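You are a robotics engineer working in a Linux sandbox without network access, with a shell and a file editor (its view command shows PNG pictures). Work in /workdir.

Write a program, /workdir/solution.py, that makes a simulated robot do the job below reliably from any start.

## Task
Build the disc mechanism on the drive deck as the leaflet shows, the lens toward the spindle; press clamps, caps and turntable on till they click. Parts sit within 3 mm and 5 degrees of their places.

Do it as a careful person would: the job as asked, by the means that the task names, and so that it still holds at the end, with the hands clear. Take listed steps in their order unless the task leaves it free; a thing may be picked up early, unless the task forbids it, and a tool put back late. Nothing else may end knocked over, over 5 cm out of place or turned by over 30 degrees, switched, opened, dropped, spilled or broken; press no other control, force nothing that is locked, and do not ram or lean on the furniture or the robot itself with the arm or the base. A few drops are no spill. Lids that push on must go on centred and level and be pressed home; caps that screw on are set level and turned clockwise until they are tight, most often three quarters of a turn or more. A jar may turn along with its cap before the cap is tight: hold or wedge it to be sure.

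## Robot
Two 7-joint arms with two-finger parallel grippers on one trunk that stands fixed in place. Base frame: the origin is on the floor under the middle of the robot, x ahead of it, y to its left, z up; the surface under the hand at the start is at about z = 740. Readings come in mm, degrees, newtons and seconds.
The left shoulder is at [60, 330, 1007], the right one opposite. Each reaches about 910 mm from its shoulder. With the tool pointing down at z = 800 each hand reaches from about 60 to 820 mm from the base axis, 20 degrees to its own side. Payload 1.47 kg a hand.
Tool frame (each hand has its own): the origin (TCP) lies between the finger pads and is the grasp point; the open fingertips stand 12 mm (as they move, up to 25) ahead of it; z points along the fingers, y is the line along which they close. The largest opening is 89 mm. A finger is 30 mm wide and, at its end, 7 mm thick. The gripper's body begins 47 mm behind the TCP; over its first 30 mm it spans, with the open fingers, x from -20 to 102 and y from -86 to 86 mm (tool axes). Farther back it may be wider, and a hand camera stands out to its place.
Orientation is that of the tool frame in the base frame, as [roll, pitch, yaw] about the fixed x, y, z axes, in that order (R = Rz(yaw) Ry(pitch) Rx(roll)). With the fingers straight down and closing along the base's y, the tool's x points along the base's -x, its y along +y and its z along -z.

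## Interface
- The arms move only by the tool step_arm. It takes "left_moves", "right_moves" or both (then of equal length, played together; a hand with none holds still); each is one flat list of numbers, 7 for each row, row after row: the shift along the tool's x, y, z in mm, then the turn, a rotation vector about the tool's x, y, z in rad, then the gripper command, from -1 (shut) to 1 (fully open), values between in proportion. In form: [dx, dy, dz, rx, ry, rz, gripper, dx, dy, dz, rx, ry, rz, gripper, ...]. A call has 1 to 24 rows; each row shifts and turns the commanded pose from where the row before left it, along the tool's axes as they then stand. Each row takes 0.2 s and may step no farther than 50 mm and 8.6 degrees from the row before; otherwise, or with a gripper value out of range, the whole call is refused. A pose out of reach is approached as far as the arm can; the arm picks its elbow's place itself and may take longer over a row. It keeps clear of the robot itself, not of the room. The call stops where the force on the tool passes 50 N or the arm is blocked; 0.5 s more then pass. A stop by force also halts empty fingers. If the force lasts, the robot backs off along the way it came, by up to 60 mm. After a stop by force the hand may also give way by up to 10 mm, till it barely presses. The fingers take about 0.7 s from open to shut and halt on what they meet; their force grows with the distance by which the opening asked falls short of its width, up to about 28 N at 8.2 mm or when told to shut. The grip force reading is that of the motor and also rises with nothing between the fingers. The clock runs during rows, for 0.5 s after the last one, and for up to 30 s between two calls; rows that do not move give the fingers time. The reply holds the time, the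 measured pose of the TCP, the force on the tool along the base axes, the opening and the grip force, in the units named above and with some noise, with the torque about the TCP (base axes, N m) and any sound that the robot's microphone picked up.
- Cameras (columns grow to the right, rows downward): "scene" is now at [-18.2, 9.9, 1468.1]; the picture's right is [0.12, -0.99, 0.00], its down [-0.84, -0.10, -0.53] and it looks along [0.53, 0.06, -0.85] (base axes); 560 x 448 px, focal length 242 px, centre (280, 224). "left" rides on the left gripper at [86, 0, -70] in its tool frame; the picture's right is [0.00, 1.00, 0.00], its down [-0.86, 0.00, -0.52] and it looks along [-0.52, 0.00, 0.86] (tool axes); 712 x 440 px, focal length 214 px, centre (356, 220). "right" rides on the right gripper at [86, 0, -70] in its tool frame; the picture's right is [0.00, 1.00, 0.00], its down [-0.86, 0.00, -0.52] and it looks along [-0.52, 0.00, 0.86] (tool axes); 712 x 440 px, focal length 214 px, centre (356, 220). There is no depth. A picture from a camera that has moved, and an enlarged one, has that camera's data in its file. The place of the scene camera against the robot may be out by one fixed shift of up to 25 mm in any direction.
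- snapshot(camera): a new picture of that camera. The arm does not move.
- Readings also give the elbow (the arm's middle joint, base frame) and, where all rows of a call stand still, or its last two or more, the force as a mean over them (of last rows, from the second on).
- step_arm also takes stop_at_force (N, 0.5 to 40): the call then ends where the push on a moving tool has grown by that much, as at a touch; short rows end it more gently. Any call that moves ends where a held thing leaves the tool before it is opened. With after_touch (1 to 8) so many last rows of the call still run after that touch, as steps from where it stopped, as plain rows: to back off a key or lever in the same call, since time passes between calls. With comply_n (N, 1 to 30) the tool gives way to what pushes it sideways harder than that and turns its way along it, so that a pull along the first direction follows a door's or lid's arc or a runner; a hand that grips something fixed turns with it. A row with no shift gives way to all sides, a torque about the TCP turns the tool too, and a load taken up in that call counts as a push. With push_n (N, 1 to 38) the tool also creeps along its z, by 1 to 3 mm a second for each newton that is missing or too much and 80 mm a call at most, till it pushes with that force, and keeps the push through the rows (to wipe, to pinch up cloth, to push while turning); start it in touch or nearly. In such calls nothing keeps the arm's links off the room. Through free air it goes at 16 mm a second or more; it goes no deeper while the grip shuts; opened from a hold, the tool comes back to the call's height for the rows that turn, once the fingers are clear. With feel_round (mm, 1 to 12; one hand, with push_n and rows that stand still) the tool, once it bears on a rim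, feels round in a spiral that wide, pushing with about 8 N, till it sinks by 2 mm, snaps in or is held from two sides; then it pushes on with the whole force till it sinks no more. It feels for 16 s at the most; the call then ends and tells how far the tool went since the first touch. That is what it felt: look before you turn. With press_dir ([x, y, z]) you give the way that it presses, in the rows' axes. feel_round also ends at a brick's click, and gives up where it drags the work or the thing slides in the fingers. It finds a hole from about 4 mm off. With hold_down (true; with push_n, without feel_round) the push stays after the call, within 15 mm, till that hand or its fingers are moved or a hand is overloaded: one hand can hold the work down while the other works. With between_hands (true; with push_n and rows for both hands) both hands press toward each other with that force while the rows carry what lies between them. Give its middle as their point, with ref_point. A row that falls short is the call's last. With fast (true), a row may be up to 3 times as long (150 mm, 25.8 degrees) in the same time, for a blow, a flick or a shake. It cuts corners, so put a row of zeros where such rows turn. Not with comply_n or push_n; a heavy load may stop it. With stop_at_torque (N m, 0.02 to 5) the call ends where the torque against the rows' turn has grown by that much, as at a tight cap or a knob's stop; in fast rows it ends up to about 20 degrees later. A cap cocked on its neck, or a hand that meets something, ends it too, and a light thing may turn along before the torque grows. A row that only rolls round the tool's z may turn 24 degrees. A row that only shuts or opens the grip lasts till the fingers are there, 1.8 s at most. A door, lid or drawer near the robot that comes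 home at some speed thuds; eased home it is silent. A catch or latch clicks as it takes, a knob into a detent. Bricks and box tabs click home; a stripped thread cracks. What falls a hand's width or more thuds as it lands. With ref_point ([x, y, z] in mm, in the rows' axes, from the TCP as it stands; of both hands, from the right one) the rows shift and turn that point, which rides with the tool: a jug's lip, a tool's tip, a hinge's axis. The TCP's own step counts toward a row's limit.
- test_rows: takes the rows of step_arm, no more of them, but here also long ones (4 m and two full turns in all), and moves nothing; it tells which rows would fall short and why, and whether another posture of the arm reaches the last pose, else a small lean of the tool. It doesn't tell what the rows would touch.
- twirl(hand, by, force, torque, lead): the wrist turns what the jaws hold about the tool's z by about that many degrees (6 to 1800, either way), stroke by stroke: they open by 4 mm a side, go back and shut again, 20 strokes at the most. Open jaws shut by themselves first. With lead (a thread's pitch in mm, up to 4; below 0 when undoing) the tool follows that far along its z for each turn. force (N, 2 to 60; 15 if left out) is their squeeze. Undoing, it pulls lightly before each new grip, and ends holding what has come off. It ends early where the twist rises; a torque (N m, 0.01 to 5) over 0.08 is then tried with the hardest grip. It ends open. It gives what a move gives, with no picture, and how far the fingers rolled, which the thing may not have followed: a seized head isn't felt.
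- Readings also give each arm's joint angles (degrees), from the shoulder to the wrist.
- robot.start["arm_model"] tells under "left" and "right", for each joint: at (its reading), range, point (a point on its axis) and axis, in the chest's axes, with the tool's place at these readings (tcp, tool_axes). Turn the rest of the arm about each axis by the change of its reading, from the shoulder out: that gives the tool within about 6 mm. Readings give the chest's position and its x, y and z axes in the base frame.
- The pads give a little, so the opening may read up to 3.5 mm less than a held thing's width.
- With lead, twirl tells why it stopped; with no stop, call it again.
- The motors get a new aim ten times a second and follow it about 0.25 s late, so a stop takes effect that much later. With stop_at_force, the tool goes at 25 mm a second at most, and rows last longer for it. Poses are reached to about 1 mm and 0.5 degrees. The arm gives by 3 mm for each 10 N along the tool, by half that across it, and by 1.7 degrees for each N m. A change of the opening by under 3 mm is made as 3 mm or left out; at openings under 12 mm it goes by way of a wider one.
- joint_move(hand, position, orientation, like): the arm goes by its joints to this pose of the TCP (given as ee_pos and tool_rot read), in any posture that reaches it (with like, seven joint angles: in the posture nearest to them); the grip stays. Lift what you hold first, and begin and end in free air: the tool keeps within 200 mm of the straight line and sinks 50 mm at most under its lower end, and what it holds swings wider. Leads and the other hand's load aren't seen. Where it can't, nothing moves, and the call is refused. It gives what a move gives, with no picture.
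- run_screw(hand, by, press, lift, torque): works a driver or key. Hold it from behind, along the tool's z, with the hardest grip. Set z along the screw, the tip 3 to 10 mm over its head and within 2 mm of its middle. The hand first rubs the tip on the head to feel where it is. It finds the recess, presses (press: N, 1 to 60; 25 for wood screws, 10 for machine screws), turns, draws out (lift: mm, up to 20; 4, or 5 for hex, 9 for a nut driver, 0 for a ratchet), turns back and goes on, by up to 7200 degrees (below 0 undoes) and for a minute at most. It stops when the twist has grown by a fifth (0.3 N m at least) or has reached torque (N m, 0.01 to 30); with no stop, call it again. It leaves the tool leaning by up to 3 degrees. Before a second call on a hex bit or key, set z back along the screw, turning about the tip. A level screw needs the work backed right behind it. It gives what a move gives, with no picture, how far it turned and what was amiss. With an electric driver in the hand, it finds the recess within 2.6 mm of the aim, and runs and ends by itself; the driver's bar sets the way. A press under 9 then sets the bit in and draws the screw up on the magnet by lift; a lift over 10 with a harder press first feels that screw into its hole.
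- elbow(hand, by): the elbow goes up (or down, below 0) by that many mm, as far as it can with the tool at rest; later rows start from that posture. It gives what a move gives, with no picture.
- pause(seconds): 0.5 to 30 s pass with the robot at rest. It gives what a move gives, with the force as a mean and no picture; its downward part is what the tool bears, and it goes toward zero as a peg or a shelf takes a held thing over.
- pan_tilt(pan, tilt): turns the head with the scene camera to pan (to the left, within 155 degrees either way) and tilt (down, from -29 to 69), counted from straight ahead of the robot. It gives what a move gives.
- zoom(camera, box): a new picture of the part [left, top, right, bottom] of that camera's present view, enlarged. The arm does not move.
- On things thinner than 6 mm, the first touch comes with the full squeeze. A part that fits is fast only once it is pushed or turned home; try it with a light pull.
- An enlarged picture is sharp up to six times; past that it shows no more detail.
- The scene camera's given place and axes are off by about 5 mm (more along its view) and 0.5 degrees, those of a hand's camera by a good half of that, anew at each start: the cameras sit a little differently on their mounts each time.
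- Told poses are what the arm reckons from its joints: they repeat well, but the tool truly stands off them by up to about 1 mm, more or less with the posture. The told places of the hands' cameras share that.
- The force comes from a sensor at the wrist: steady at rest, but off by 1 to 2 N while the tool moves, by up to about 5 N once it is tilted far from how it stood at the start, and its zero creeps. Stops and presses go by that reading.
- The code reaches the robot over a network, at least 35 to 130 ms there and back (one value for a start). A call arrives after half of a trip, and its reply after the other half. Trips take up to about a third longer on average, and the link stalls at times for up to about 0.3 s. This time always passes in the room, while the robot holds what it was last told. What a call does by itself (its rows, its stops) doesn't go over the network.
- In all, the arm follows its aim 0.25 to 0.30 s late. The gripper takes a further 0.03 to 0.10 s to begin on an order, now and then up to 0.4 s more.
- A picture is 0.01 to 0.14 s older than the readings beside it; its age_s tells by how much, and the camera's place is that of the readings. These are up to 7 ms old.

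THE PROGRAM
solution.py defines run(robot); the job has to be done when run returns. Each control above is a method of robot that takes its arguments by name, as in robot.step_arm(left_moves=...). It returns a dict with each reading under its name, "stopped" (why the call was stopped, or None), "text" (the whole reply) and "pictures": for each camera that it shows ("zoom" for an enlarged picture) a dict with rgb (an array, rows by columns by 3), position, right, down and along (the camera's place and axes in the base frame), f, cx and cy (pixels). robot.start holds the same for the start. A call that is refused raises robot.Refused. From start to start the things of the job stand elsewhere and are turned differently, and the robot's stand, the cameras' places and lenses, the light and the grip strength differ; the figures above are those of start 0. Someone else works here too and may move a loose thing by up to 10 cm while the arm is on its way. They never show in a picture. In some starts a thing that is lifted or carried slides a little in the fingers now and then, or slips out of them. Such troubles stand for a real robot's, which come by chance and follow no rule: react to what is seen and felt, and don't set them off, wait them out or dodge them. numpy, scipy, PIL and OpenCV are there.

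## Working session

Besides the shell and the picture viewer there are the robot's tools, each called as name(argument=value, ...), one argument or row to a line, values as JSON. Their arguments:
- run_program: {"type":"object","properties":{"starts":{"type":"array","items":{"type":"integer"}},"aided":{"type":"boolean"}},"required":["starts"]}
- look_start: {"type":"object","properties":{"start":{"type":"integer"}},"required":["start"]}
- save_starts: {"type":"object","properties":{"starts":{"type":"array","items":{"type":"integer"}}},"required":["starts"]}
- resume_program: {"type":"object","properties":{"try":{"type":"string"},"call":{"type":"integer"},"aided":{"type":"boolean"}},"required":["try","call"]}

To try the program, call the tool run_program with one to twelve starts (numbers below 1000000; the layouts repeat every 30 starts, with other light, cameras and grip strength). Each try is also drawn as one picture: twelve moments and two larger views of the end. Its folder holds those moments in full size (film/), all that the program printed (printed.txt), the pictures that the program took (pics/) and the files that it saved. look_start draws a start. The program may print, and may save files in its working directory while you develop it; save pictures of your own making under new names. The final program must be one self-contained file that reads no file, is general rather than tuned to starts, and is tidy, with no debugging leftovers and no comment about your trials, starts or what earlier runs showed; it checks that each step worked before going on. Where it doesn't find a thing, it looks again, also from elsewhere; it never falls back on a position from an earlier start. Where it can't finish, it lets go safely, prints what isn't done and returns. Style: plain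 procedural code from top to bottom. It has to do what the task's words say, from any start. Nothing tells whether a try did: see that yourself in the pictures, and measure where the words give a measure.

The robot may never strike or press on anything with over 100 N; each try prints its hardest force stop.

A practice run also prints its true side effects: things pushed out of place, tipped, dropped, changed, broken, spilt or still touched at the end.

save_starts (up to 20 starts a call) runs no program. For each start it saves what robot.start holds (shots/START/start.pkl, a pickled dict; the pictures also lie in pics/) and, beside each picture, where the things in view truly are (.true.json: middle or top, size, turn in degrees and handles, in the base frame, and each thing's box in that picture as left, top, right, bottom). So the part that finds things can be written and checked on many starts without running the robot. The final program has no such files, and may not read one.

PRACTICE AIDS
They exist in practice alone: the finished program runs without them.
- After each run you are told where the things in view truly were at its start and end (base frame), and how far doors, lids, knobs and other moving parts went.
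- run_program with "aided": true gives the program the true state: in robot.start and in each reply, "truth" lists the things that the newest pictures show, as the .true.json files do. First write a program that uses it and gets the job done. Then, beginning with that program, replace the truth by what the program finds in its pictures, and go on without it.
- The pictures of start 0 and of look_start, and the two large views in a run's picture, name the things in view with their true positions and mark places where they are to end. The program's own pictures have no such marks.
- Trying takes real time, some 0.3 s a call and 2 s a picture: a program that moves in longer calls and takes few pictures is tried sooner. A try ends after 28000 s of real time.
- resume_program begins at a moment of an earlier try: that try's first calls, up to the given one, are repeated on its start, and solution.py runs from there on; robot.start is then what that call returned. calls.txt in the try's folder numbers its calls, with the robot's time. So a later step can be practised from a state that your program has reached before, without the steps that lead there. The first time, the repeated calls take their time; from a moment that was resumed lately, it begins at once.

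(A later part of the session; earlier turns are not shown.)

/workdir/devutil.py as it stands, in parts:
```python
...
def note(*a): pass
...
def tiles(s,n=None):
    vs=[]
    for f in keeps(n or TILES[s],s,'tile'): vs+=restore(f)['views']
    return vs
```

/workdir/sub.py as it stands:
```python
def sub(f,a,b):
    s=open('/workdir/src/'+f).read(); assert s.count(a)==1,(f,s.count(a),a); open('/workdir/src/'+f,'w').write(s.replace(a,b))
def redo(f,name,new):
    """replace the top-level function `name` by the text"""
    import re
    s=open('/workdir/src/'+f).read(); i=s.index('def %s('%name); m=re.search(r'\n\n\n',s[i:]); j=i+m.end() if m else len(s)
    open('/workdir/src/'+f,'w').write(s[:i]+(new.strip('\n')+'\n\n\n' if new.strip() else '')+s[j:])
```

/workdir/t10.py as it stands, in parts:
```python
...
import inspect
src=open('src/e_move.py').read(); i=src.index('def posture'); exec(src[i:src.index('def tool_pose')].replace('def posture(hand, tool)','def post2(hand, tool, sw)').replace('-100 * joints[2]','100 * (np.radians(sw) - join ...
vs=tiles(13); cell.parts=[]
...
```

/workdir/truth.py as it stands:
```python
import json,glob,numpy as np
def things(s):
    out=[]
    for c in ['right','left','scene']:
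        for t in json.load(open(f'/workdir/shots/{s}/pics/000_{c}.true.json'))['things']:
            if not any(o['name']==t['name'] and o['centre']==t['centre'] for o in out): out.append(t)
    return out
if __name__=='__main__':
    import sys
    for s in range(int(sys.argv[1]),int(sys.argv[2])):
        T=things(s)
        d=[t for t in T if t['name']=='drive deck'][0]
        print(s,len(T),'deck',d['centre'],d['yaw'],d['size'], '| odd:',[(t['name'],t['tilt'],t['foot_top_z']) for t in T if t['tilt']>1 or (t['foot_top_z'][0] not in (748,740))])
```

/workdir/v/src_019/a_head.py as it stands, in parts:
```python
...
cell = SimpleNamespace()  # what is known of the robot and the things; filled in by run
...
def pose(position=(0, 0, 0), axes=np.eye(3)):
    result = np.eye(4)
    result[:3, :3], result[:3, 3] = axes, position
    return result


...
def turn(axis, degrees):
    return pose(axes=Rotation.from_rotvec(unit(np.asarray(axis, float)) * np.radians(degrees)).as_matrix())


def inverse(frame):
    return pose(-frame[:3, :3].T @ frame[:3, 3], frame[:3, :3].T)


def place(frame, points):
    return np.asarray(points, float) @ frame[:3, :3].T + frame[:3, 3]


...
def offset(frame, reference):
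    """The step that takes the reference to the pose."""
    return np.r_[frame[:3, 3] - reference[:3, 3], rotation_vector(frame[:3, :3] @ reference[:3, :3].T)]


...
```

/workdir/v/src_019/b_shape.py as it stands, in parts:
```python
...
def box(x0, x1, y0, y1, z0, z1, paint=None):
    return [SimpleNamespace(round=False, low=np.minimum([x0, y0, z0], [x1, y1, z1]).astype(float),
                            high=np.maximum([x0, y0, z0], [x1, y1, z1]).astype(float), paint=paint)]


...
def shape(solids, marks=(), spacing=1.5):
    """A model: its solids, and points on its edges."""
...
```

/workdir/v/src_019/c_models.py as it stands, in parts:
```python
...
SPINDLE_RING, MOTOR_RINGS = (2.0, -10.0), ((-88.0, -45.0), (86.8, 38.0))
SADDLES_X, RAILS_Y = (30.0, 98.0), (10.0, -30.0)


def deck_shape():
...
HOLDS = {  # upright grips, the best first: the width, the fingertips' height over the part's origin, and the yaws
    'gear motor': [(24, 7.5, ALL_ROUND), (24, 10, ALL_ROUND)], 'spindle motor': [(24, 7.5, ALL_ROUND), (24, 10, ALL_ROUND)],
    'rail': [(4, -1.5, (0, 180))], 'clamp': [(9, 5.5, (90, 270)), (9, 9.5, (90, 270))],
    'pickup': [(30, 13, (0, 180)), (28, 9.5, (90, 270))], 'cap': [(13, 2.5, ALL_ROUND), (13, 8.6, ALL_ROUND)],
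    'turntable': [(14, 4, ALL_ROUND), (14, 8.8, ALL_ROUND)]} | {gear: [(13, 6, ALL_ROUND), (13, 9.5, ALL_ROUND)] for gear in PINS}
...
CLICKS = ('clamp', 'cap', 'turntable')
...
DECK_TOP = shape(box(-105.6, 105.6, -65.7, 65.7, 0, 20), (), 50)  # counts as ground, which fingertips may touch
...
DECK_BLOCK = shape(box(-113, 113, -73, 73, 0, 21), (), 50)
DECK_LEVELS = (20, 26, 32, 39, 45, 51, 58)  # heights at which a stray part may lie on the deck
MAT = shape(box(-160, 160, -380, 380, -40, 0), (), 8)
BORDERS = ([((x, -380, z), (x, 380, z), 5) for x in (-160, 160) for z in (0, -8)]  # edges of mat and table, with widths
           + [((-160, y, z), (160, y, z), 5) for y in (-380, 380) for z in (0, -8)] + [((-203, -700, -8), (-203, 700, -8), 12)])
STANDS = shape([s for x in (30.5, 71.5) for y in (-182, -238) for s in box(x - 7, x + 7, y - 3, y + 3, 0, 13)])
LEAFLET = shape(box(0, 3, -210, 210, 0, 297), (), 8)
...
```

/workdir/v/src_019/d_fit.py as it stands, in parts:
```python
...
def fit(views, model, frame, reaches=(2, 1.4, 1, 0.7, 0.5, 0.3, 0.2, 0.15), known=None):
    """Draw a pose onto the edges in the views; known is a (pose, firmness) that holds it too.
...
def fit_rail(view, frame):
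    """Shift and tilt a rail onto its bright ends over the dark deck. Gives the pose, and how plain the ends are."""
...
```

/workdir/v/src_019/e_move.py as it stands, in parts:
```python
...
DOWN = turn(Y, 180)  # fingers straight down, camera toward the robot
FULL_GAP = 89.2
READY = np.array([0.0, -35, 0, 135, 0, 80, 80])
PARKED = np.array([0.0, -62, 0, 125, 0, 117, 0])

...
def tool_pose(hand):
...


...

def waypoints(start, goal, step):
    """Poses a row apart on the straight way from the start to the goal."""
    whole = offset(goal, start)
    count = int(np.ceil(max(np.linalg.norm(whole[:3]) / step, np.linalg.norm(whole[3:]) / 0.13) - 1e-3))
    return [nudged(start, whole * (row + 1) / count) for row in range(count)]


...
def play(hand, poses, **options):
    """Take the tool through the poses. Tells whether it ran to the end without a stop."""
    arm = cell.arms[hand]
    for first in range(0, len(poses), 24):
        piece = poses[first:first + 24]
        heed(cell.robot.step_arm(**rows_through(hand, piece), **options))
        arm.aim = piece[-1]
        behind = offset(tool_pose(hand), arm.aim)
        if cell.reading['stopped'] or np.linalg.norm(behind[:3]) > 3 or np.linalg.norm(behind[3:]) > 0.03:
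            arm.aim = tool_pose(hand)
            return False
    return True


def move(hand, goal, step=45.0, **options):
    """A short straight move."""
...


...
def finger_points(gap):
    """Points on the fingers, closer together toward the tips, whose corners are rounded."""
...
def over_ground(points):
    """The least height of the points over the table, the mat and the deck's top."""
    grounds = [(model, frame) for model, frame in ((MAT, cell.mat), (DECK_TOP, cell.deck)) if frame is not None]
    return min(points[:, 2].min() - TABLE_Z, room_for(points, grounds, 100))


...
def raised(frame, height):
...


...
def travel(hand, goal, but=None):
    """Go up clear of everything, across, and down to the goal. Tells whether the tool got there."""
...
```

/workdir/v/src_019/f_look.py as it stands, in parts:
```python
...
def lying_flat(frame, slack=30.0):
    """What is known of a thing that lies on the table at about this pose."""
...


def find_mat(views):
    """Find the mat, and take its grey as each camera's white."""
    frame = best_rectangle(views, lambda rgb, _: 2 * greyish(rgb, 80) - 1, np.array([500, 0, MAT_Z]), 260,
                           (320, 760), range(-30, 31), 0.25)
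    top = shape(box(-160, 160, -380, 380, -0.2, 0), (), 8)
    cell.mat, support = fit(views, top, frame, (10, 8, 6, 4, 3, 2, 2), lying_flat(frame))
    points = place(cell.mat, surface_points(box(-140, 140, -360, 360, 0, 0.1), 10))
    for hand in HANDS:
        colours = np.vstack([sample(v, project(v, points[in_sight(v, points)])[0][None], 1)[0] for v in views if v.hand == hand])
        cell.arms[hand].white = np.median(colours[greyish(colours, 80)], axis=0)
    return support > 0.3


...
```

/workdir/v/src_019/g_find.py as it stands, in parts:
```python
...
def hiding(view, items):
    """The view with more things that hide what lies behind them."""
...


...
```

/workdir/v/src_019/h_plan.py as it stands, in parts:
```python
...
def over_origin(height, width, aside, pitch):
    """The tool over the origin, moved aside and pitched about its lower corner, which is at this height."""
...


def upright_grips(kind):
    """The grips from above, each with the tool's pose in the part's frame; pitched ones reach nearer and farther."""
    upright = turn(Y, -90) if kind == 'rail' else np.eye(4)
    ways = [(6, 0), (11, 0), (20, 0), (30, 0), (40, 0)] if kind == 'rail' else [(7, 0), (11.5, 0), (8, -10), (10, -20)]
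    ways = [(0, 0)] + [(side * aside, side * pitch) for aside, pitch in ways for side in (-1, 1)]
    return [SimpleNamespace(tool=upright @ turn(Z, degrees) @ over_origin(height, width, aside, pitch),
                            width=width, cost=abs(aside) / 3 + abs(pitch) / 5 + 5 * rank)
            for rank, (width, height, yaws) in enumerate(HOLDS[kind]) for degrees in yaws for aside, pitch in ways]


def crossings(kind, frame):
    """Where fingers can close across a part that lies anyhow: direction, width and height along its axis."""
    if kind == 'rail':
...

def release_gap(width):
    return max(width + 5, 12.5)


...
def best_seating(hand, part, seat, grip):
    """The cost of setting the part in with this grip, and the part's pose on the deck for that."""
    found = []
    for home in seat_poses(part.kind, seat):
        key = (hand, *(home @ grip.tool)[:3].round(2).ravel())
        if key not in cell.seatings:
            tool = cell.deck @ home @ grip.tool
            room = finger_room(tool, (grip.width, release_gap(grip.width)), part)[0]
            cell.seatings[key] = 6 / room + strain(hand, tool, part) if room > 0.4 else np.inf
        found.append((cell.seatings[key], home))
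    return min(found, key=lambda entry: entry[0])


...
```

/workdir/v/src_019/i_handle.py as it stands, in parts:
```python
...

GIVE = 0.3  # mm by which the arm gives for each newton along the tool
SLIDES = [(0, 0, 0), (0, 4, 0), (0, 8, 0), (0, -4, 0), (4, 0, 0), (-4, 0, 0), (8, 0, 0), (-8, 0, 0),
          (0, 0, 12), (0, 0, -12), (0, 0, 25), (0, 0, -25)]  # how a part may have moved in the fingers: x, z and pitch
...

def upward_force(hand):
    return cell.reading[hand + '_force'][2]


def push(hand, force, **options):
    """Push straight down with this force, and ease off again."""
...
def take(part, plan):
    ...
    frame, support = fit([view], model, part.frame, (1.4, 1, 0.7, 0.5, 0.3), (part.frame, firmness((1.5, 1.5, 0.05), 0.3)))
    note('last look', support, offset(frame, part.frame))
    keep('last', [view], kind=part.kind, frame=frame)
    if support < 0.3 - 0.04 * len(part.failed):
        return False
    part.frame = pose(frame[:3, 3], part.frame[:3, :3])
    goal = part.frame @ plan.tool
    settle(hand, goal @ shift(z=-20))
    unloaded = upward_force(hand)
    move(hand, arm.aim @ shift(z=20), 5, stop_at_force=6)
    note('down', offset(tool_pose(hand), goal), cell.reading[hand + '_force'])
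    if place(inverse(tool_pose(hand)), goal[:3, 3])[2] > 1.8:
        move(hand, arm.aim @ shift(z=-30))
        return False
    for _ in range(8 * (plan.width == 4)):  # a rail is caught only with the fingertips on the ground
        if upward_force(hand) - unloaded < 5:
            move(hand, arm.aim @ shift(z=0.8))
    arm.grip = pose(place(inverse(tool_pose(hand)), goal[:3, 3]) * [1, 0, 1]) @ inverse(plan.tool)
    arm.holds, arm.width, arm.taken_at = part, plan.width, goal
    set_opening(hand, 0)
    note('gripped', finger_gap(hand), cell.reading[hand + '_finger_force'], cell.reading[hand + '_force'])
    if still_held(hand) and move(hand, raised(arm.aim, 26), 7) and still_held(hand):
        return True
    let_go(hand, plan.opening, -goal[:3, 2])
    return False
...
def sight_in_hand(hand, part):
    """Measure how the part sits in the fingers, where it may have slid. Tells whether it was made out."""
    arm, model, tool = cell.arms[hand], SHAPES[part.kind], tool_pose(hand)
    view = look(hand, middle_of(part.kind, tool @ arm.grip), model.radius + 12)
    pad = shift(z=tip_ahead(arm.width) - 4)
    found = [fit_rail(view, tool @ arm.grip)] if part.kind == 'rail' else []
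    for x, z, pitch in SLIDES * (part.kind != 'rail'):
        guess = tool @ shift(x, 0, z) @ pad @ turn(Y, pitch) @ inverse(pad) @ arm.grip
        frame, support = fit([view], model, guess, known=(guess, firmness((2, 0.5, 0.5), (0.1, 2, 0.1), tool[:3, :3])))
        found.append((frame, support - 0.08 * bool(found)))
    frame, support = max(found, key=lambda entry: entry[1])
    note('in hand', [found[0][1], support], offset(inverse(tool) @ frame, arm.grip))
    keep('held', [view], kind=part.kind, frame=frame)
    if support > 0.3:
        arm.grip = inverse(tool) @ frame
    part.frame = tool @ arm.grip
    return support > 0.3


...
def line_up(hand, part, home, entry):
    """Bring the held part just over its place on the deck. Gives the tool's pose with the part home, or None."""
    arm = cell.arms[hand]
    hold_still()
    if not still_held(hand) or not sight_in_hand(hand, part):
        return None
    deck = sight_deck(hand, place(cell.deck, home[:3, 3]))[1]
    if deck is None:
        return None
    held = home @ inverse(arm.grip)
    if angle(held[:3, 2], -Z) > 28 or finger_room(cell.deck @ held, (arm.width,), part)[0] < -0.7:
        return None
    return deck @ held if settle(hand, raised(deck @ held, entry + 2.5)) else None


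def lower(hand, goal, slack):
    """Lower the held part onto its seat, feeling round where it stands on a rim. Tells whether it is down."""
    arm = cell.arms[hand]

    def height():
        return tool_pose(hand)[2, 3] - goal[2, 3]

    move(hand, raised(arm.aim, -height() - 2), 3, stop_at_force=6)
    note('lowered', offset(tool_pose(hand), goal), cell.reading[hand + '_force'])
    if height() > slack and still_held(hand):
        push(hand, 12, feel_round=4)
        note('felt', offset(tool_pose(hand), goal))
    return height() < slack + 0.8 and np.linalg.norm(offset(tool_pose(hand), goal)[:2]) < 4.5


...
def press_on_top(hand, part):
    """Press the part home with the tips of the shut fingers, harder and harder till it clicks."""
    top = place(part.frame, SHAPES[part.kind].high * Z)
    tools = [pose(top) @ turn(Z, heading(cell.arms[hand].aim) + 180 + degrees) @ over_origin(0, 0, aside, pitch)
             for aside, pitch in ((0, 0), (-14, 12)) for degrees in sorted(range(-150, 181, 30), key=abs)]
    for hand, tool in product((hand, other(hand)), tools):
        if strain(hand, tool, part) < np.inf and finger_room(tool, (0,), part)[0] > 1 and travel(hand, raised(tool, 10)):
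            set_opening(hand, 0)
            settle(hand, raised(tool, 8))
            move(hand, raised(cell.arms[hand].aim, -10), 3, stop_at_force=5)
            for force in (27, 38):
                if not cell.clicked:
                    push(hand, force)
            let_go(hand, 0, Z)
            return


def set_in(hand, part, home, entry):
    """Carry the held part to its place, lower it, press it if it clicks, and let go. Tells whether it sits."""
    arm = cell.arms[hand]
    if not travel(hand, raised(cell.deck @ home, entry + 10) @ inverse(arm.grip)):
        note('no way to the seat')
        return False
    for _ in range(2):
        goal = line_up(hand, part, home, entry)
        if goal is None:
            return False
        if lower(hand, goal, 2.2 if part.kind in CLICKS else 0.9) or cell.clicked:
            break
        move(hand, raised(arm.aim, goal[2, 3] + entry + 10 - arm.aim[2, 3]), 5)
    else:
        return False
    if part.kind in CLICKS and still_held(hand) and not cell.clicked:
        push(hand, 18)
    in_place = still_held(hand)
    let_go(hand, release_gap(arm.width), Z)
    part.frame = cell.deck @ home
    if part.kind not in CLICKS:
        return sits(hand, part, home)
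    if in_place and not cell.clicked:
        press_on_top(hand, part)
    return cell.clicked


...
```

```bash
cd /workdir && cat t19.py && cat sub.py && cat t4.py && cat t5.py && cat exstat.py && cat devutil.py | head -80
```

```text
from devutil import *
np.set_printoptions(precision=2,suppress=True)
for s in (0,3,5,8,10,11):
    vs=tiles(s,19); vs=[hiding(v,[(DECK_BLOCK,cell.deck)]) for v in vs]
    g=dict(views=vs,frame=cell.mat,known=lying_flat(cell.mat))
    P,M=param_fit(lambda p:shape(box(-p.a,p.a,-p.b,p.b,-p.h,0),(),8),dict(a=160,b=380,h=8),[g],reaches=(4,3,2,1.5,1,1,.7,.7,.5,.5),soft=.3)
    o=offset(g['frame'],cell.mat); print(s,o[:3],np.degrees(o[5]))
def sub(f,a,b):
    s=open('/workdir/src/'+f).read(); assert s.count(a)==1,(f,s.count(a),a); open('/workdir/src/'+f,'w').write(s.replace(a,b))
def redo(f,name,new):
    """replace the top-level function `name` by the text"""
    import re
    s=open('/workdir/src/'+f).read(); i=s.index('def %s('%name); m=re.search(r'\n\n\n',s[i:]); j=i+m.end() if m else len(s)
    open('/workdir/src/'+f,'w').write(s[:i]+(new.strip('\n')+'\n\n\n' if new.strip() else '')+s[j:])
from devutil import *
import devutil
for s in map(int,sys.argv[1:]):
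    vs=tiles(s); cell.blanks={k:[] for k in SHAPES}
    f='v/parts%d.pkl'%s
    if os.path.exists(f): cell.parts=pickle.load(open(f,'rb'))
    else:
        cell.parts=[SimpleNamespace(kind=kind, frame=None, seat=None, failed=[]) for kind, _, _ in STEPS]
        identify(vs,False); pickle.dump(cell.parts,open(f,'wb'))
    T=true_things(s)
    bad=[p.kind for p in cell.parts if p.frame is None or min(np.linalg.norm(middle_of(p.kind,p.frame)-t['centre']) for t in T if KIND.get(t['name'])==p.kind)>9]
    out=[]; t0=time.time()
    for part,(k,seat,e) in zip(cell.parts,STEPS):
        cell.seatings={}; o=k[:4]
        for _ in range(4):
            p=choose_grip(part,part.frame,seat)
            if p is None: o+=' NONE'; break
            o+=' %s%.0f'%(p.hand[0],p.cost)
            for h in HANDS: cell.arms[h].parked=h!=p.hand
            if p.home is not None: break
            t1=time.time(); sp=best_spots(p.hand,part,inverse(p.tool),p.width,seat)
            o+='(c%.0f w%.0f %.0fs)'%(setting_down(k,inverse(p.tool),p.width)[0],p.width,time.time()-t1)
            if not sp: o+='NOSPOT'; break
            part.frame=landed(k,sp[0]@inverse(p.tool))
        part.frame=cell.deck@seat; part.seat=seat
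        if '(' in o or 'NONE' in o or p.cost>10: out.append(o)
    print(s,bad,'%.0fs'%(time.time()-t0),'; '.join(out),flush=True)
from devutil import *
import devutil
for s in map(int,sys.argv[1:]):
    vs=tiles(s); cell.blanks={k:[] for k in SHAPES}; t0=time.time(); T=true_things(s); log=[]
    cell.parts=[SimpleNamespace(kind=KIND[t['name']],frame=None,seat=None) for t in T if t['name'] in KIND]
    devutil.note=lambda *a: log.append(a)
    identify(vs,False); out=[]
    for k in SHAPES:
        tr=[np.array(t['centre']) for t in T if KIND.get(t['name'])==k]
        r=[(a[2],0,min(np.linalg.norm(middle_of(k,a[3])-c) for c in tr),0,place(inverse(cell.mat),a[3][:3,3])[:2].round()) for a in log if a[0]=='candidate' and a[1]==k and not a[4]]
        good=[x for x in r if x[2]<16][:len(tr)]; bad=[x for x in r if x[2]>=16]
        out.append('%s %s|%s'%(k[:4],' '.join('%.1f'%x[0]+('(d%.0f)'%x[2] if x[2]>3 else '') for x in good),' '.join('%.1f'%x[0] for x in bad[:1]))+(' MISS' if len(good)<len(tr) else '')+(' WRONG %s'%bad[0][4] if bad and (len(good)<len(tr) or bad[0][0]>min(x[0] for x in good)) else ''))
    print(s,'%.0f s'%(time.time()-t0),'; '.join(o for o in out if o[:4] in ('spin','rail','whit','pick') or 'W' in o or 'M' in o))
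import glob,re,collections,sys
from devutil import LEAST_SCORE
R=[]
for n in sys.argv[1:]:
  for f in glob.glob('/workdir/runs/%03d*/log.txt'%int(n)):
    for l in open(f):
        m=re.search(r'examine ([a-z ]+) (\S+) (\S+) (\S+)',l)
        if m:
            a,b,c=map(float,m.groups()[1:]); R.append((a/LEAST_SCORE[m[1]]+b,'%s %s/%s %.2f %.2f %.2f%s'%(m[1][:4],f.split('start')[1][:-8],l.split()[0].split('/')[-1],a/LEAST_SCORE[m[1]],b,c,' T'*l.strip().endswith('1200')),c))
R.sort(); print('; '.join(r[1] for r in R[:24])); print('low likeness:','; '.join(r[1] for r in R[24:] if r[2]<.6))
import json,glob,cv2,numpy as np,pickle,sys,os,time,types
def loadpic(f):
    d=json.load(open(f[:-4]+'.json'))
    d={k:(np.array(v) if isinstance(v,list) else v) for k,v in d.items()}
    d['rgb']=cv2.imread(f)[...,::-1].copy(); return d
def source():
    return ''.join(open(f).read() for f in sorted(glob.glob('/workdir/src/[a-z]_*.py')))
def load(g):
    for f in sorted(glob.glob('/workdir/src/[a-z]_*.py')): exec(compile(open(f).read(),f,'exec'),g)
load(globals())
def overlay(view,items,gain=1.0,reach=None,crop=None,size=None):
    im=np.clip(view.rgb.astype('f4')*gain,0,255).astype('u1').copy(); allp=[]
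    for model,frame in items:
        e=edges_in_view(view,model,frame)
        if len(e)<1: continue
        px,_=project(view,place(frame,e[:,:3])); allp.append(px)
        q=match_edges(view,e,frame,reach)[3] if reach else np.ones(len(e))
        for p,w in zip(px,q): cv2.circle(im,(int(round(p[0]*16)),int(round(p[1]*16))),14,(255,0,255) if w<.4 else (0,255,0),-1,cv2.LINE_AA,4)
    if crop and allp:
        p=np.vstack(allp); c=(p.min(0)+p.max(0))/2; h=(p.max(0)-p.min(0)).max()/2*crop+4
        s=size/(2*h); im=cv2.warpAffine(im,np.array([[s,0,size/2-s*c[0]],[0,s,size/2-s*c[1]]]),(size,size),flags=cv2.INTER_AREA if s<1 else cv2.INTER_CUBIC)
    elif crop: im=cv2.resize(im,(size,size))
    return im
def sheet(ims,cols,out='v/a.png',labels=None):
    H=max(i.shape[0] for i in ims); W=max(i.shape[1] for i in ims)
    ims=[np.pad(i,((0,H-i.shape[0]),(0,W-i.shape[1]),(0,0))) for i in ims]
    if labels:
        for i,l in zip(ims,labels): cv2.putText(i,str(l),(3,13),0,.42,(0,0,0),3); cv2.putText(i,str(l),(3,13),0,.42,(255,255,0),1)
    while len(ims)%cols: ims.append(np.zeros_like(ims[0]))
    cv2.imwrite('/workdir/'+out,np.vstack([np.hstack(ims[i:i+cols]) for i in range(0,len(ims),cols)])[...,::-1])
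def edge_report(model,pairs,reaches=(1.,.6,.4,.25,.2),minq=.35):
    """per-edge offsets from (view, frame) pairs"""
    for e in edge_list(model.solids,model.marks,model.spacing):
        if len(e)<2: continue
        rnd=abs(e[0,3:]@e[-1,3:])<.9999
        c=e[:,:3].mean(0)
        if rnd: B=np.stack([np.tile(X,(len(e),1)),np.tile(Y,(len(e),1)),np.tile(Z,(len(e),1)),unit(e[:,:3]-c)],2)
        else: B=np.tile(np.eye(3)[None],(len(e),1,1))
        vis=[]
        for v,f in pairs:
            eye=place(inverse(f),v.camera[:3,3])
            vis.append((cast(model,eye,e[:,:3]-eye).min(1)>1)&in_sight(v,place(f,e[:,:3])))
        x=np.zeros(B.shape[2]); Q=[]
        for r in reaches:
            N=np.eye(len(x))*.3; b=-x*.02; Q=[]
            for (v,f),m in zip(pairs,vis):
                if m.sum()<2: continue
                e2=e[m].copy(); e2[:,:3]+=B[m]@x
                P,n,d,q=match_edges(v,e2,f,r); J=np.einsum('ni,nij->nj',n@f[:3,:3],B[m])
                N+=J.T@(J*q[:,None]); b+=J.T@(q*d); Q.append(q)
            x+=np.linalg.solve(N,b)
        if Q and np.concatenate(Q).mean()>minq and len(np.concatenate(Q))>6:
            if rnd: r=np.linalg.norm(e[0,:3]-c); print('circ',np.r_[c,r].round(1),'->',(np.r_[c,r]+x).round(2),'q%.2f'%np.concatenate(Q).mean())
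            else: print('line','xyz'[np.abs(e[0,3:]).argmax()],c.round(1),'->',(c+x).round(2),'q%.2f'%np.concatenate(Q).mean())
def alledges(m,eye): return np.vstack([m.edges,outline(m,eye)])
def param_fit(build,P,groups,reaches=(1.,.8,.6,.5,.4,.3,.25,.2,.15,.15),fixed=(),soft=1.0):
    """groups: list of dict(views, frame, known). P: dict of params"""
    names=[k for k in P if k not in fixed]; P=dict(P); n=len(names)
    for r in reaches:
        M=build(SimpleNamespace(**P)); Ms=[build(SimpleNamespace(**{**P,k:P[k]+1e-5})) for k in names]
        N=np.eye(n+6*len(groups)); N[:n,:n]*=soft/r**2; b=np.zeros(len(N)); Q=[]
        for gi,g in enumerate(groups):
            f=g['frame']; sl=slice(n+6*gi,n+6*gi+6); N[sl,sl]=firmness(4*r,20*r)+g['known'][1]; b[sl]=g['known'][1]@offset(g['known'][0],f)
            for v in g['views']:
                eye=place(inverse(f),v.camera[:3,3]); e=alledges(M,eye)
                m=(cast(M,eye,e[:,:3]-eye).min(1)>1)&in_sight(v,place(f,e[:,:3]))&(np.abs((unit(e[:,:3]-eye)*e[:,3:]).sum(1))<.96)
                if m.sum()<4: continue
                pts,nr,d,q=match_edges(v,e[m],f,r); nl=nr@f[:3,:3]
                J=np.zeros((m.sum(),len(N)))
                for j,M2 in enumerate(Ms):
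                    e2=alledges(M2,eye)
                    if e2.shape==e.shape:
                        dd=(e2[m,:3]-e[m,:3])/1e-5; dd[np.abs(dd).max(1)>50]=0; J[:,j]=(dd*nl).sum(1)
                J[:,sl]=np.c_[nr,np.cross(pts-f[:3,3],nr)]
                w=q/(.25+r)**2; N+=J.T@(J*w[:,None]); b+=J.T@(w*d); Q.append(q)
        x=np.linalg.solve(N,b)
        for j,k in enumerate(names): P[k]+=x[j]
        for gi,g in enumerate(groups): g['frame']=nudged(g['frame'],x[n+6*gi:n+6*gi+6])
    print(' '.join(f'{k}={P[k]:.2f}' for k in P),'| q %.2f'%np.concatenate(Q).mean())
    return P,build(SimpleNamespace(**P))
```

```bash
cd /workdir && export OMP_NUM_THREADS=1 OPENBLAS_NUM_THREADS=1 && diff -r src v/src_019 && echo same; cat > /tmp/e1.py <<'EOF'
import sys; sys.path.insert(0,'/workdir')
from sub import *
# 1 play
sub('e_move.py','''        behind = offset(tool_pose(hand), arm.aim)
        if cell.reading['stopped'] or np.linalg.norm(behind[:3]) > 3 or np.linalg.norm(behind[3:]) > 0.03:
''','''        behind = np.linalg.norm(offset(tool_pose(hand), arm.aim).reshape(2, 3), axis=1) * [1, 100]
        if cell.reading['stopped'] or behind.max() > 3 + 2 * GIVE * np.linalg.norm(tool_force(hand)):
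''')
sub('e_move.py','''def waypoints(''','''def tool_force(hand):
    return np.array(cell.reading[hand + '_force'])


def waypoints(''')
sub('e_move.py','FULL_GAP = 89.2\n','FULL_GAP = 89.2\nGIVE = 0.3  # mm by which the arm gives for each newton along the tool\n')
sub('i_handle.py','GIVE = 0.3  # mm by which the arm gives for each newton along the tool\n','')
redo('i_handle.py','upward_force','')
redo('i_handle.py','push','''
def feel_round(hand):
    """Push straight down, feeling round for the seat, and ease off again."""
    arm = cell.arms[hand]
    play(hand, [arm.aim] * 5, push_n=12, press_dir=(-arm.aim[2, :3]).tolist(), feel_round=4)
    reached = tool_pose(hand)
    arm.aim = raised(reached, -GIVE * tool_force(hand)[2])
    move(hand, reached)


def press(hand, most):
    """Press straight down, harder and harder up to this force or till it clicks, and ease off again."""
    arm, start = cell.arms[hand], tool_pose(hand)
    for _ in range(14):
        force = tool_force(hand)
        if cell.clicked or force[2] > most - 1 or np.linalg.norm(offset(tool_pose(hand), start)[:3]) > 5:
            break
        play(hand, [pose(GIVE * np.r_[force[:2] / 2, -min(7, most - force[2])]) @ arm.aim] * 2)
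        note('pressing', offset(tool_pose(hand), start), tool_force(hand))
    note('pressed', most, tool_pose(hand)[2, 3], tool_force(hand), cell.clicked)
    move(hand, tool_pose(hand))
''')
sub('i_handle.py','''            for force in (27, 38):
                if not cell.clicked:
                    push(hand, force)
''','''            press(hand, 44)
''')
sub('i_handle.py','push(hand, 12, feel_round=4)','feel_round(hand)')
sub('i_handle.py','        push(hand, 18)\n','        press(hand, 18)\n')
sub('i_handle.py','unloaded = upward_force(hand)','unloaded = tool_force(hand)[2]')
sub('i_handle.py','''    for _ in range(8 * (plan.width == 4)):  # a rail is caught only with the fingertips on the ground
        if upward_force(hand) - unloaded < 5:
''','''    pinching = plan.width == RAIL_WIDTH and over_ground(place(goal, finger_points(RAIL_WIDTH))) < 1
    for _ in range(8 * pinching):  # a rail's sides are caught only with the fingertips on the ground
        if tool_force(hand)[2] - unloaded < 5:
''')
sub('i_handle.py','2.2 if part.kind in CLICKS else 0.9','2.2 if part.kind in CLICKS else 1.5')
sub('i_handle.py','return height() < slack + 0.8 and','return height() < slack + 0.5 and')
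# 2 rails
sub('c_models.py','SADDLES_X, RAILS_Y = (30.0, 98.0), (10.0, -30.0)\n','SADDLES_X, RAILS_Y = (30.0, 98.0), (10.0, -30.0)\nRAIL_WIDTH, RAIL_LENGTH = 4, 75\n')
sub('c_models.py',"""    'rail': [(4, -1.5, (0, 180))], 'clamp':""","""    'rail': [(RAIL_WIDTH, -5, (0, 180)), (RAIL_LENGTH, -1.7, (90, 270)), (RAIL_WIDTH, -1.5, (0, 180))],
    'clamp':""")
redo('h_plan.py','upright_grips','''
def upright_grips(kind):
    """The grips from above, each with the tool's pose in the part's frame; pitched ones reach nearer and farther."""
    upright, grips = turn(Y, -90) if kind == 'rail' else np.eye(4), []
    for rank, (width, height, yaws) in enumerate(HOLDS[kind]):
        ways = [(7, 0), (11.5, 0)] + ([(20, 0), (30, 0), (40, 0)] if width == RAIL_WIDTH else [(8, -10), (10, -20)])
        ways = [(0, 0)] + [(side * aside, side * pitch) for aside, pitch in ways for side in (-1, 1)]
        grips += [SimpleNamespace(tool=upright @ turn(Z, degrees) @ over_origin(height, width, aside, pitch),
                                  width=width, cost=abs(aside) / 3 + abs(pitch) / 5 + 5 * rank)
                  for degrees in yaws for aside, pitch in ways]
    return grips
''')
sub('h_plan.py','''def release_gap(''','''def release_pose(home, width):
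    """Where the part is let go: fingers on a rail's ends have to stay over the stops of its grooves."""
    return raised(home, 4.6 if width == RAIL_LENGTH else 0)


def release_gap(''')
sub('h_plan.py','tool = cell.deck @ home @ grip.tool','tool = cell.deck @ release_pose(home, grip.width) @ grip.tool')
sub('h_plan.py',"cell.seatings[key] = 6 / room + strain","cell.seatings[key] = 6 / (room + 5 * (grip.width == RAIL_LENGTH)) + strain")
sub('i_handle.py','held = home @ inverse(arm.grip)','held = release_pose(home, arm.width) @ inverse(arm.grip)')
sub('i_handle.py','if not travel(hand, raised(cell.deck @ home, entry + 10) @ inverse(arm.grip)):','if not travel(hand, raised(cell.deck @ release_pose(home, arm.width), entry + 10) @ inverse(arm.grip)):')
sub('i_handle.py',"""    found = [fit_rail(view, tool @ arm.grip)] if part.kind == 'rail' else []
    for x, z, pitch in SLIDES * (part.kind != 'rail'):""","""    found = [fit_rail(view, tool @ arm.grip)] if arm.width == RAIL_WIDTH else []
    for x, z, pitch in SLIDES * (arm.width != RAIL_WIDTH):""")
# 5 mat
sub('c_models.py','MAT = shape(box(-160, 160, -380, 380, -40, 0), (), 8)\n','''MAT = shape(box(-160, 160, -380, 380, -40, 0), (), 8)
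MAT_TOP = shape(box(-160, 160, -380, 380, -0.2, 0), (), 8)
MAT_BLOCK = shape(box(-161, 161, -381, 381, -40, 0), (), 50)
''')
sub('e_move.py','((MAT, cell.mat), (DECK_TOP, cell.deck))','((MAT_BLOCK, cell.mat), (DECK_TOP, cell.deck))')
sub('f_look.py','''    top = shape(box(-160, 160, -380, 380, -0.2, 0), (), 8)
    cell.mat, support = fit(views, top, frame,''','''    cell.mat, support = fit(views, MAT_TOP, frame,''')
EOF
python3 /tmp/e1.py && grep -n "cell.reading\[hand + '_force'\]" src/*.py | wc -l; sed -i "s/cell.reading\[hand + '_force'\])$/tool_force(hand))/" src/i_handle.py
cat > t20.py <<'EOF'
from devutil import *
np.set_printoptions(precision=2,suppress=True)
SL=shape(box(-160,160,-380,380,-8,0),(),8)
for s in (0,3,4,5,6,7,8,9,10,11):
    vs=tiles(s,19); vs=[hiding(v,[(DECK_BLOCK,cell.deck)]) for v in vs]
    o=[]
    for M in (MAT_TOP,SL):
        f,q=fit(vs,M,cell.mat,(4,3,2,1.5,1,.7,.5),lying_flat(cell.mat)); d=offset(f,cell.mat); o.append('%s %.2f q%.2f'%(d[:2],np.degrees(d[5]),q))
    print(s,o)
EOF
python3 t20.py
```

```text
same
5
0 ['[1.2  0.57] 0.07 q0.83', '[1.2  0.56] 0.07 q0.78']
3 ['[-0.76  0.84] 0.03 q0.76', '[-0.75  0.84] 0.03 q0.76']
4 ['[4.12 4.29] 0.20 q0.76', '[4.13 4.31] 0.22 q0.76']
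5 ['[-0.2  -0.28] -0.08 q0.72', '[-0.2  -0.26] -0.08 q0.70']
6 ['[-0.46  0.29] 0.09 q0.76', '[-0.46  0.25] 0.09 q0.76']
7 ['[-0.53  1.64] 0.15 q0.67', '[-0.54  1.68] 0.15 q0.67']
8 ['[0.89 0.23] 0.10 q0.79', '[0.89 0.17] 0.11 q0.79']
9 ['[-0.09 -1.07] 0.18 q0.75', '[-0.09 -1.11] 0.20 q0.73']
10 ['[1.04 0.79] -0.05 q0.84', '[1.02 0.67] -0.05 q0.84']
11 ['[ 0.13 -0.77] -0.17 q0.76', '[ 0.13 -0.79] -0.17 q0.74']
```

```bash
cd /workdir && export OMP_NUM_THREADS=1 OPENBLAS_NUM_THREADS=1 && sed -n '80,130p' devutil.py; cat > t20.py <<'EOF'
from devutil import *
np.set_printoptions(precision=1,suppress=True)
for s in (0,3,4,5,6,7,8,9,10,11):
    vs=tiles(s,19); vs=[hiding(v,[(DECK_BLOCK,cell.deck)]) for v in vs]
    t=[t for t in true_things(s) if 'leaflet' in t['name']]
    f,q=fit(vs,LEAFLET,cell.leaflet,(6,4,3,2,1.5,1),lying_flat(cell.leaflet,5)); d=offset(f,cell.leaflet)
    print(s,d[:2],'%.2f q%.2f'%(np.degrees(d[5]),q),[(place(g,LEAFLET.middle)-t[0]['centre']) for g in (cell.leaflet,f)] if t else '')
EOF
python3 t20.py
```

```text
    return P,build(SimpleNamespace(**P))
def note(*a): pass
def keep(*a,**k): pass
def restore(f):
    d=pickle.load(open(f,'rb'))
    for v in d['views']: v.rgb=cv2.imdecode(v.rgb,1)
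    vars(cell).update(d['state']); return d
def rundir(n): return glob.glob('/workdir/runs/%03d_*'%n)[0]
def kept(n,i): return restore(glob.glob(rundir(n)+'/keep/%03d_*'%i)[0])
def rdir(n,s=None): return glob.glob('/workdir/runs/%03d_start%s'%(n,'*' if s is None else s))[0]
def keeps(n,s=None,tag='*'): return sorted(glob.glob(rdir(n,s)+'/keep/*_%s.pkl'%tag))
def K(n,s,i): return restore(glob.glob(rdir(n,s)+'/keep/%03d_*'%i)[0])
def ray(v,px,frame=np.eye(4)):
    c=inverse(frame)@v.camera; return c[:3,3],unit(c[:3,:3]@np.r_[(np.array(px)-v.centre)/v.f,1])
def tri(rays):
    A=sum(np.eye(3)-np.outer(d,d) for o,d in rays); b=sum((np.eye(3)-np.outer(d,d))@o for o,d in rays); p=np.linalg.solve(A,b)
    return p.round(1),[round(np.linalg.norm(np.cross(p-o,d)),1) for o,d in rays]
KIND={'silver spindle motor':'spindle motor','gold gear motor':'gear motor','large cream gear':'cream gear','white gear':'white gear','orange gear':'orange gear','small blue gear':'blue gear','steel guide rail':'rail','laser pickup':'pickup','red gear cap':'cap','green rail clamp':'clamp','black turntable':'turntable'}
from truth import things as true_things
TILES={2:11,**{s:12 for s in (7,8,10,11,13,15,16,17,18)}}
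def tiles(s,n=None):
    vs=[]
    for f in keeps(n or TILES[s],s,'tile'): vs+=restore(f)['views']
    return vs
0 [2.4 0.8] -0.21 q0.92 
3 [-1.3 -0.4] -0.14 q0.64 
4 [1.7 4.3] -0.30 q0.90 
5 [ 2.1 -0.1] 0.38 q0.84 
6 [ 0.6 -0.3] 0.11 q0.92 
7 [1.4 3. ] -0.03 q0.66 
8 [ 1.8 -0.8] 0.38 q0.90 
9 [ 2.6 -1.8] 0.24 q0.86 
10 [ 2.5 -1.9] -0.39 q0.74 
11 [1.9 7.4] -0.26 q0.69 
```

```bash
cd /workdir && export OMP_NUM_THREADS=1 OPENBLAS_NUM_THREADS=1 && python3 exstat.py 19 17; for s in 5; do grep -n "candidate rail\|searched\|tumbled" runs/019_start$s/log.txt | cut -c1-170 | head -30; done
```

```text
oran 6/k87 -0.77 0.03 0.00; gear 10/k17 -0.58 0.03 0.21; clam 7/k51 -0.55 0.05 0.02; clam 4/k56 -0.52 0.06 0.02; clam 5/k74 -0.23 0.13 0.02; clam 5/k74 -0.23 0.13 0.02 T; clam 7/k51 0.01 0.04 0.06 T; gear 10/k17 0.03 0.03 0.37 T; oran 6/k87 0.00 0.06 0.09 T; spin 5/k26 0.55 0.30 0.17 T; rail 10/k37 0.59 0.28 1.00 T; clam 4/k66 0.58 0.31 0.45; rail 6/k35 0.86 0.31 1.00; rail 6/k37 0.99 0.58 1.00 T; spin 5/k24 0.94 0.72 0.42; whit 7/k88 1.30 0.39 0.77; whit 7/k88 1.30 0.39 0.77 T; whit 10/k92 1.01 0.69 0.43; gear 11/k10 1.35 0.40 0.65; spin 5/k24 1.07 0.72 0.43 T; spin 11/k24 1.42 0.42 0.63; gear 1/k16 1.24 0.61 0.61; spin 5/k34 1.14 0.73 0.76 T; spin 5/k36 1.17 0.73 0.98
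low likeness: spin 5/k30 1.46 0.47 0.14 T; gear 2/k24 1.37 0.68 0.56; gear 3/k40 1.38 0.68 0.58; spin 1/k23 1.54 0.75 0.55
50:239/c82/k8 candidate rail 5.93 pose([668.11 -381.63 749.90] z[0.59 0.81 0.00] h54.0) False
51:239/c82/k8 candidate rail 3.98 pose([541.08 -441.65 749.90] z[0.10 0.99 0.00] h84.0) False
52:239/c82/k8 candidate rail 3.32 pose([378.72 -267.08 741.90] z[-0.10 0.99 0.00] h96.0) False
53:239/c82/k8 candidate rail 1.91 pose([775.31 21.09 741.90] z[0.05 1.00 0.00] h87.0) False
94:503/c200/k29 tumbled 4.72 pose([641.94 -161.71 768.00] z[0.00 0.00 1.00] h0.0)
95:503/c200/k29 searched spindle motor pose([641.94 -161.71 768.00] z[0.00 0.00 1.00] h0.0)
102:671/c226/k33 tumbled 5.23 pose([630.29 -60.86 785.77] z[0.62 -0.36 -0.69] h150.0)
103:671/c226/k33 searched spindle motor pose([630.29 -60.86 785.77] z[0.62 -0.36 -0.69] h150.0)
104:708/c230/k33 candidate rail 1.26 pose([777.81 25.98 741.90] z[-0.05 1.00 0.00] h93.0) False
105:708/c230/k33 candidate rail 0.69 pose([785.34 79.20 741.90] z[0.05 1.00 0.00] h87.0) False
150:977/c392/k57 candidate rail 2.65 pose([728.12 306.47 746.46] z[0.99 0.05 0.12] h3.0) False
151:977/c392/k57 candidate rail 2.45 pose([515.35 323.55 741.90] z[-0.98 0.21 0.00] h168.0) False
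152:977/c392/k57 candidate rail 1.79 pose([492.03 329.42 741.90] z[-0.95 0.31 0.00] h162.0) False
153:977/c392/k57 candidate rail 1.23 pose([781.41 74.42 741.90] z[0.10 0.99 0.00] h84.0) False
154:977/c392/k57 candidate rail 1.02 pose([780.73 61.84 741.90] z[0.05 1.00 0.00] h87.0) False
155:977/c392/k57 candidate rail 0.56 pose([777.83 -23.82 741.90] z[0.10 0.99 0.00] h84.0) False
156:1019/c392/k57 candidate rail 2.49 pose([724.53 308.65 749.66] z[0.97 0.10 0.21] h6.0) False
157:1019/c392/k57 candidate rail 2.45 pose([515.35 323.55 741.90] z[-0.98 0.21 0.00] h168.0) False
158:1019/c392/k57 candidate rail 1.96 pose([496.69 327.35 741.90] z[-0.97 0.26 0.00] h165.0) False
159:1019/c392/k57 candidate rail 1.23 pose([781.41 74.42 741.90] z[0.10 0.99 0.00] h84.0) False
160:1019/c392/k57 candidate rail 1.02 pose([780.73 61.84 741.90] z[0.05 1.00 0.00] h87.0) False
161:1019/c392/k57 candidate rail 0.56 pose([777.83 -23.82 741.90] z[0.10 0.99 0.00] h84.0) False
162:1067/c411/k62 candidate rail 5.72 pose([668.28 -381.46 749.90] z[0.59 0.81 0.00] h54.0) False
163:1067/c411/k62 candidate rail 3.32 pose([379.60 -268.05 741.90] z[-0.10 0.99 0.00] h96.0) True
164:1067/c411/k62 candidate rail 1.96 pose([779.71 38.13 741.90] z[0.00 1.00 0.00] h90.0) False
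165:1067/c411/k62 searched rail pose([668.28 -381.46 749.90] z[0.59 0.81 0.00] h54.0)
189:1188/c492/k75 searched clamp pose([373.28 -341.11 744.50] z[0.99 0.14 0.00] h8.0)
```

```bash
cd /workdir && export OMP_NUM_THREADS=1 OPENBLAS_NUM_THREADS=1 && grep -n "" runs/019_start6/log.txt | awk -F'/k' '{split($2,a," "); if (a[1]>=32 && a[1]<=44) print}' | cut -c1-200 | head -60
```

```text
89:477/c203/k32 down [0.33 0.12 -0.02 | 0.00 0.00 0.15] [-0.20 0.30 1.50]
90:489/c207/k32 gripped 4.00 25.60 [-1.80 -0.20 6.00]
91:492/c208/k32   !call 208 step_arm stopped in row 4 (right hand): the held thing left the tool 
92:502/c216/k33 examine rail 6.27 0.57 1.00 pose([535.97 -282.18 749.51] z[0.81 0.58 -0.01] h-144.3) [0.40 0.38 -0.39 | -0.26 0.36 -0.28] 0
93:503/c216/k33 plan right 6.63 12.50 True pose([535.97 -282.16 772.61] z[-0.00 0.00 -1.00] h-144.2)
94:506/c220/k33 last look 0.76 [0.31 0.25 -0.00 | -0.04 0.06 0.01]
95:509/c223/k34 down [-0.18 0.71 -0.11 | -0.00 -0.00 0.11] [0.20 0.40 1.10]
96:521/c226/k34 gripped 4.00 25.10 [1.30 -0.20 2.70]
97:528/c229/k34   !call 229 joint_move stopped (right hand): the held thing left the tool 
98:528/c229/k34 no way to the seat
99:528/c229/k34 LOST pose([559.40 -53.70 829.90] z[-0.00 -0.00 -1.00] h-41.8)
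100:539/c238/k35 examine rail 2.42 0.31 1.00 pose([546.02 -52.26 752.99] z[1.00 0.03 0.07] h3.4) [1.89 0.82 -1.47 | -0.03 3.13 -1.10] 0
101:541/c238/k35 examine rail 4.54 0.76 1.00 pose([537.20 -47.82 768.21] z[1.00 -0.06 0.01] h86.0) [-0.38 -0.03 -0.07 | -0.18 -3.27 -0.04] 1200
102:542/c238/k35 plan left 6.57 12.50 True pose([536.54 -57.36 788.82] z[0.03 0.42 -0.91] h-3.2)
103:548/c242/k35 last look 0.76 [0.02 -0.16 0.00 | 0.00 -0.00 -0.03]
104:552/c247/k36 down [0.64 -0.38 0.48 | 0.01 -0.04 0.18] [-0.70 0.00 1.00]
105:567/c254/k36 gripped 0.00 22.90 [-2.90 4.00 13.30]
106:607/c267/k37 examine rail 2.77 0.58 1.00 pose([530.96 -48.19 772.26] z[-1.00 0.05 -0.01] h-93.1) [0.36 -0.21 -0.88 | -0.11 -2.07 -0.16] 1200
107:624/c271/k38 candidate rail 4.91 pose([565.27 -99.51 749.90] z[-0.45 0.89 0.00] h117.0) False
108:624/c271/k38 candidate rail 1.23 pose([627.43 166.67 741.90] z[0.05 1.00 0.00] h87.0) False
109:624/c271/k38 candidate rail 0.68 pose([625.79 251.91 741.90] z[-0.10 0.99 0.00] h96.0) False
110:624/c271/k38 searched rail pose([565.27 -99.51 749.90] z[-0.45 0.89 0.00] h117.0)
111:638/c277/k39 examine rail 5.30 0.66 1.00 pose([562.92 -102.37 749.22] z[-0.45 0.89 -0.01] h-63.5) [0.15 -0.35 -0.68 | -0.44 -0.22 -0.50] 0
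112:638/c277/k39 plan left 5.71 12.50 True pose([563.07 -102.33 772.61] z[0.00 0.00 -1.00] h-63.9)
113:642/c282/k39 last look 0.85 [0.07 -0.64 -0.00 | -0.04 -0.02 -0.05]
114:646/c287/k40 down [-0.44 0.37 0.79 | 0.05 0.13 0.19] [-0.80 0.30 0.60]
115:661/c291/k40 gripped 4.00 25.60 [-0.70 -0.20 3.30]
116:672/c297/k40 in hand [0.76 0.76] [-0.29 0.00 0.00 | -0.00 -0.11 0.00]
117:673/c299/k41 deck 0.64 [-0.24 -0.09 -0.52 | -0.15 -0.02 0.02]
118:680/c304/k42 lowered [0.17 -0.44 0.01 | -0.04 0.04 0.01] [-0.80 0.60 2.90]
119:685/c309/k42 deck 0.68 [-0.10 -0.01 -0.53 | -0.08 -0.03 0.01]
120:685/c309/k43 sits [0.83] [-0.34 0.02 -0.00 | -0.03 -0.60 0.00]
121:685/c309/k44 STEP rail True
```

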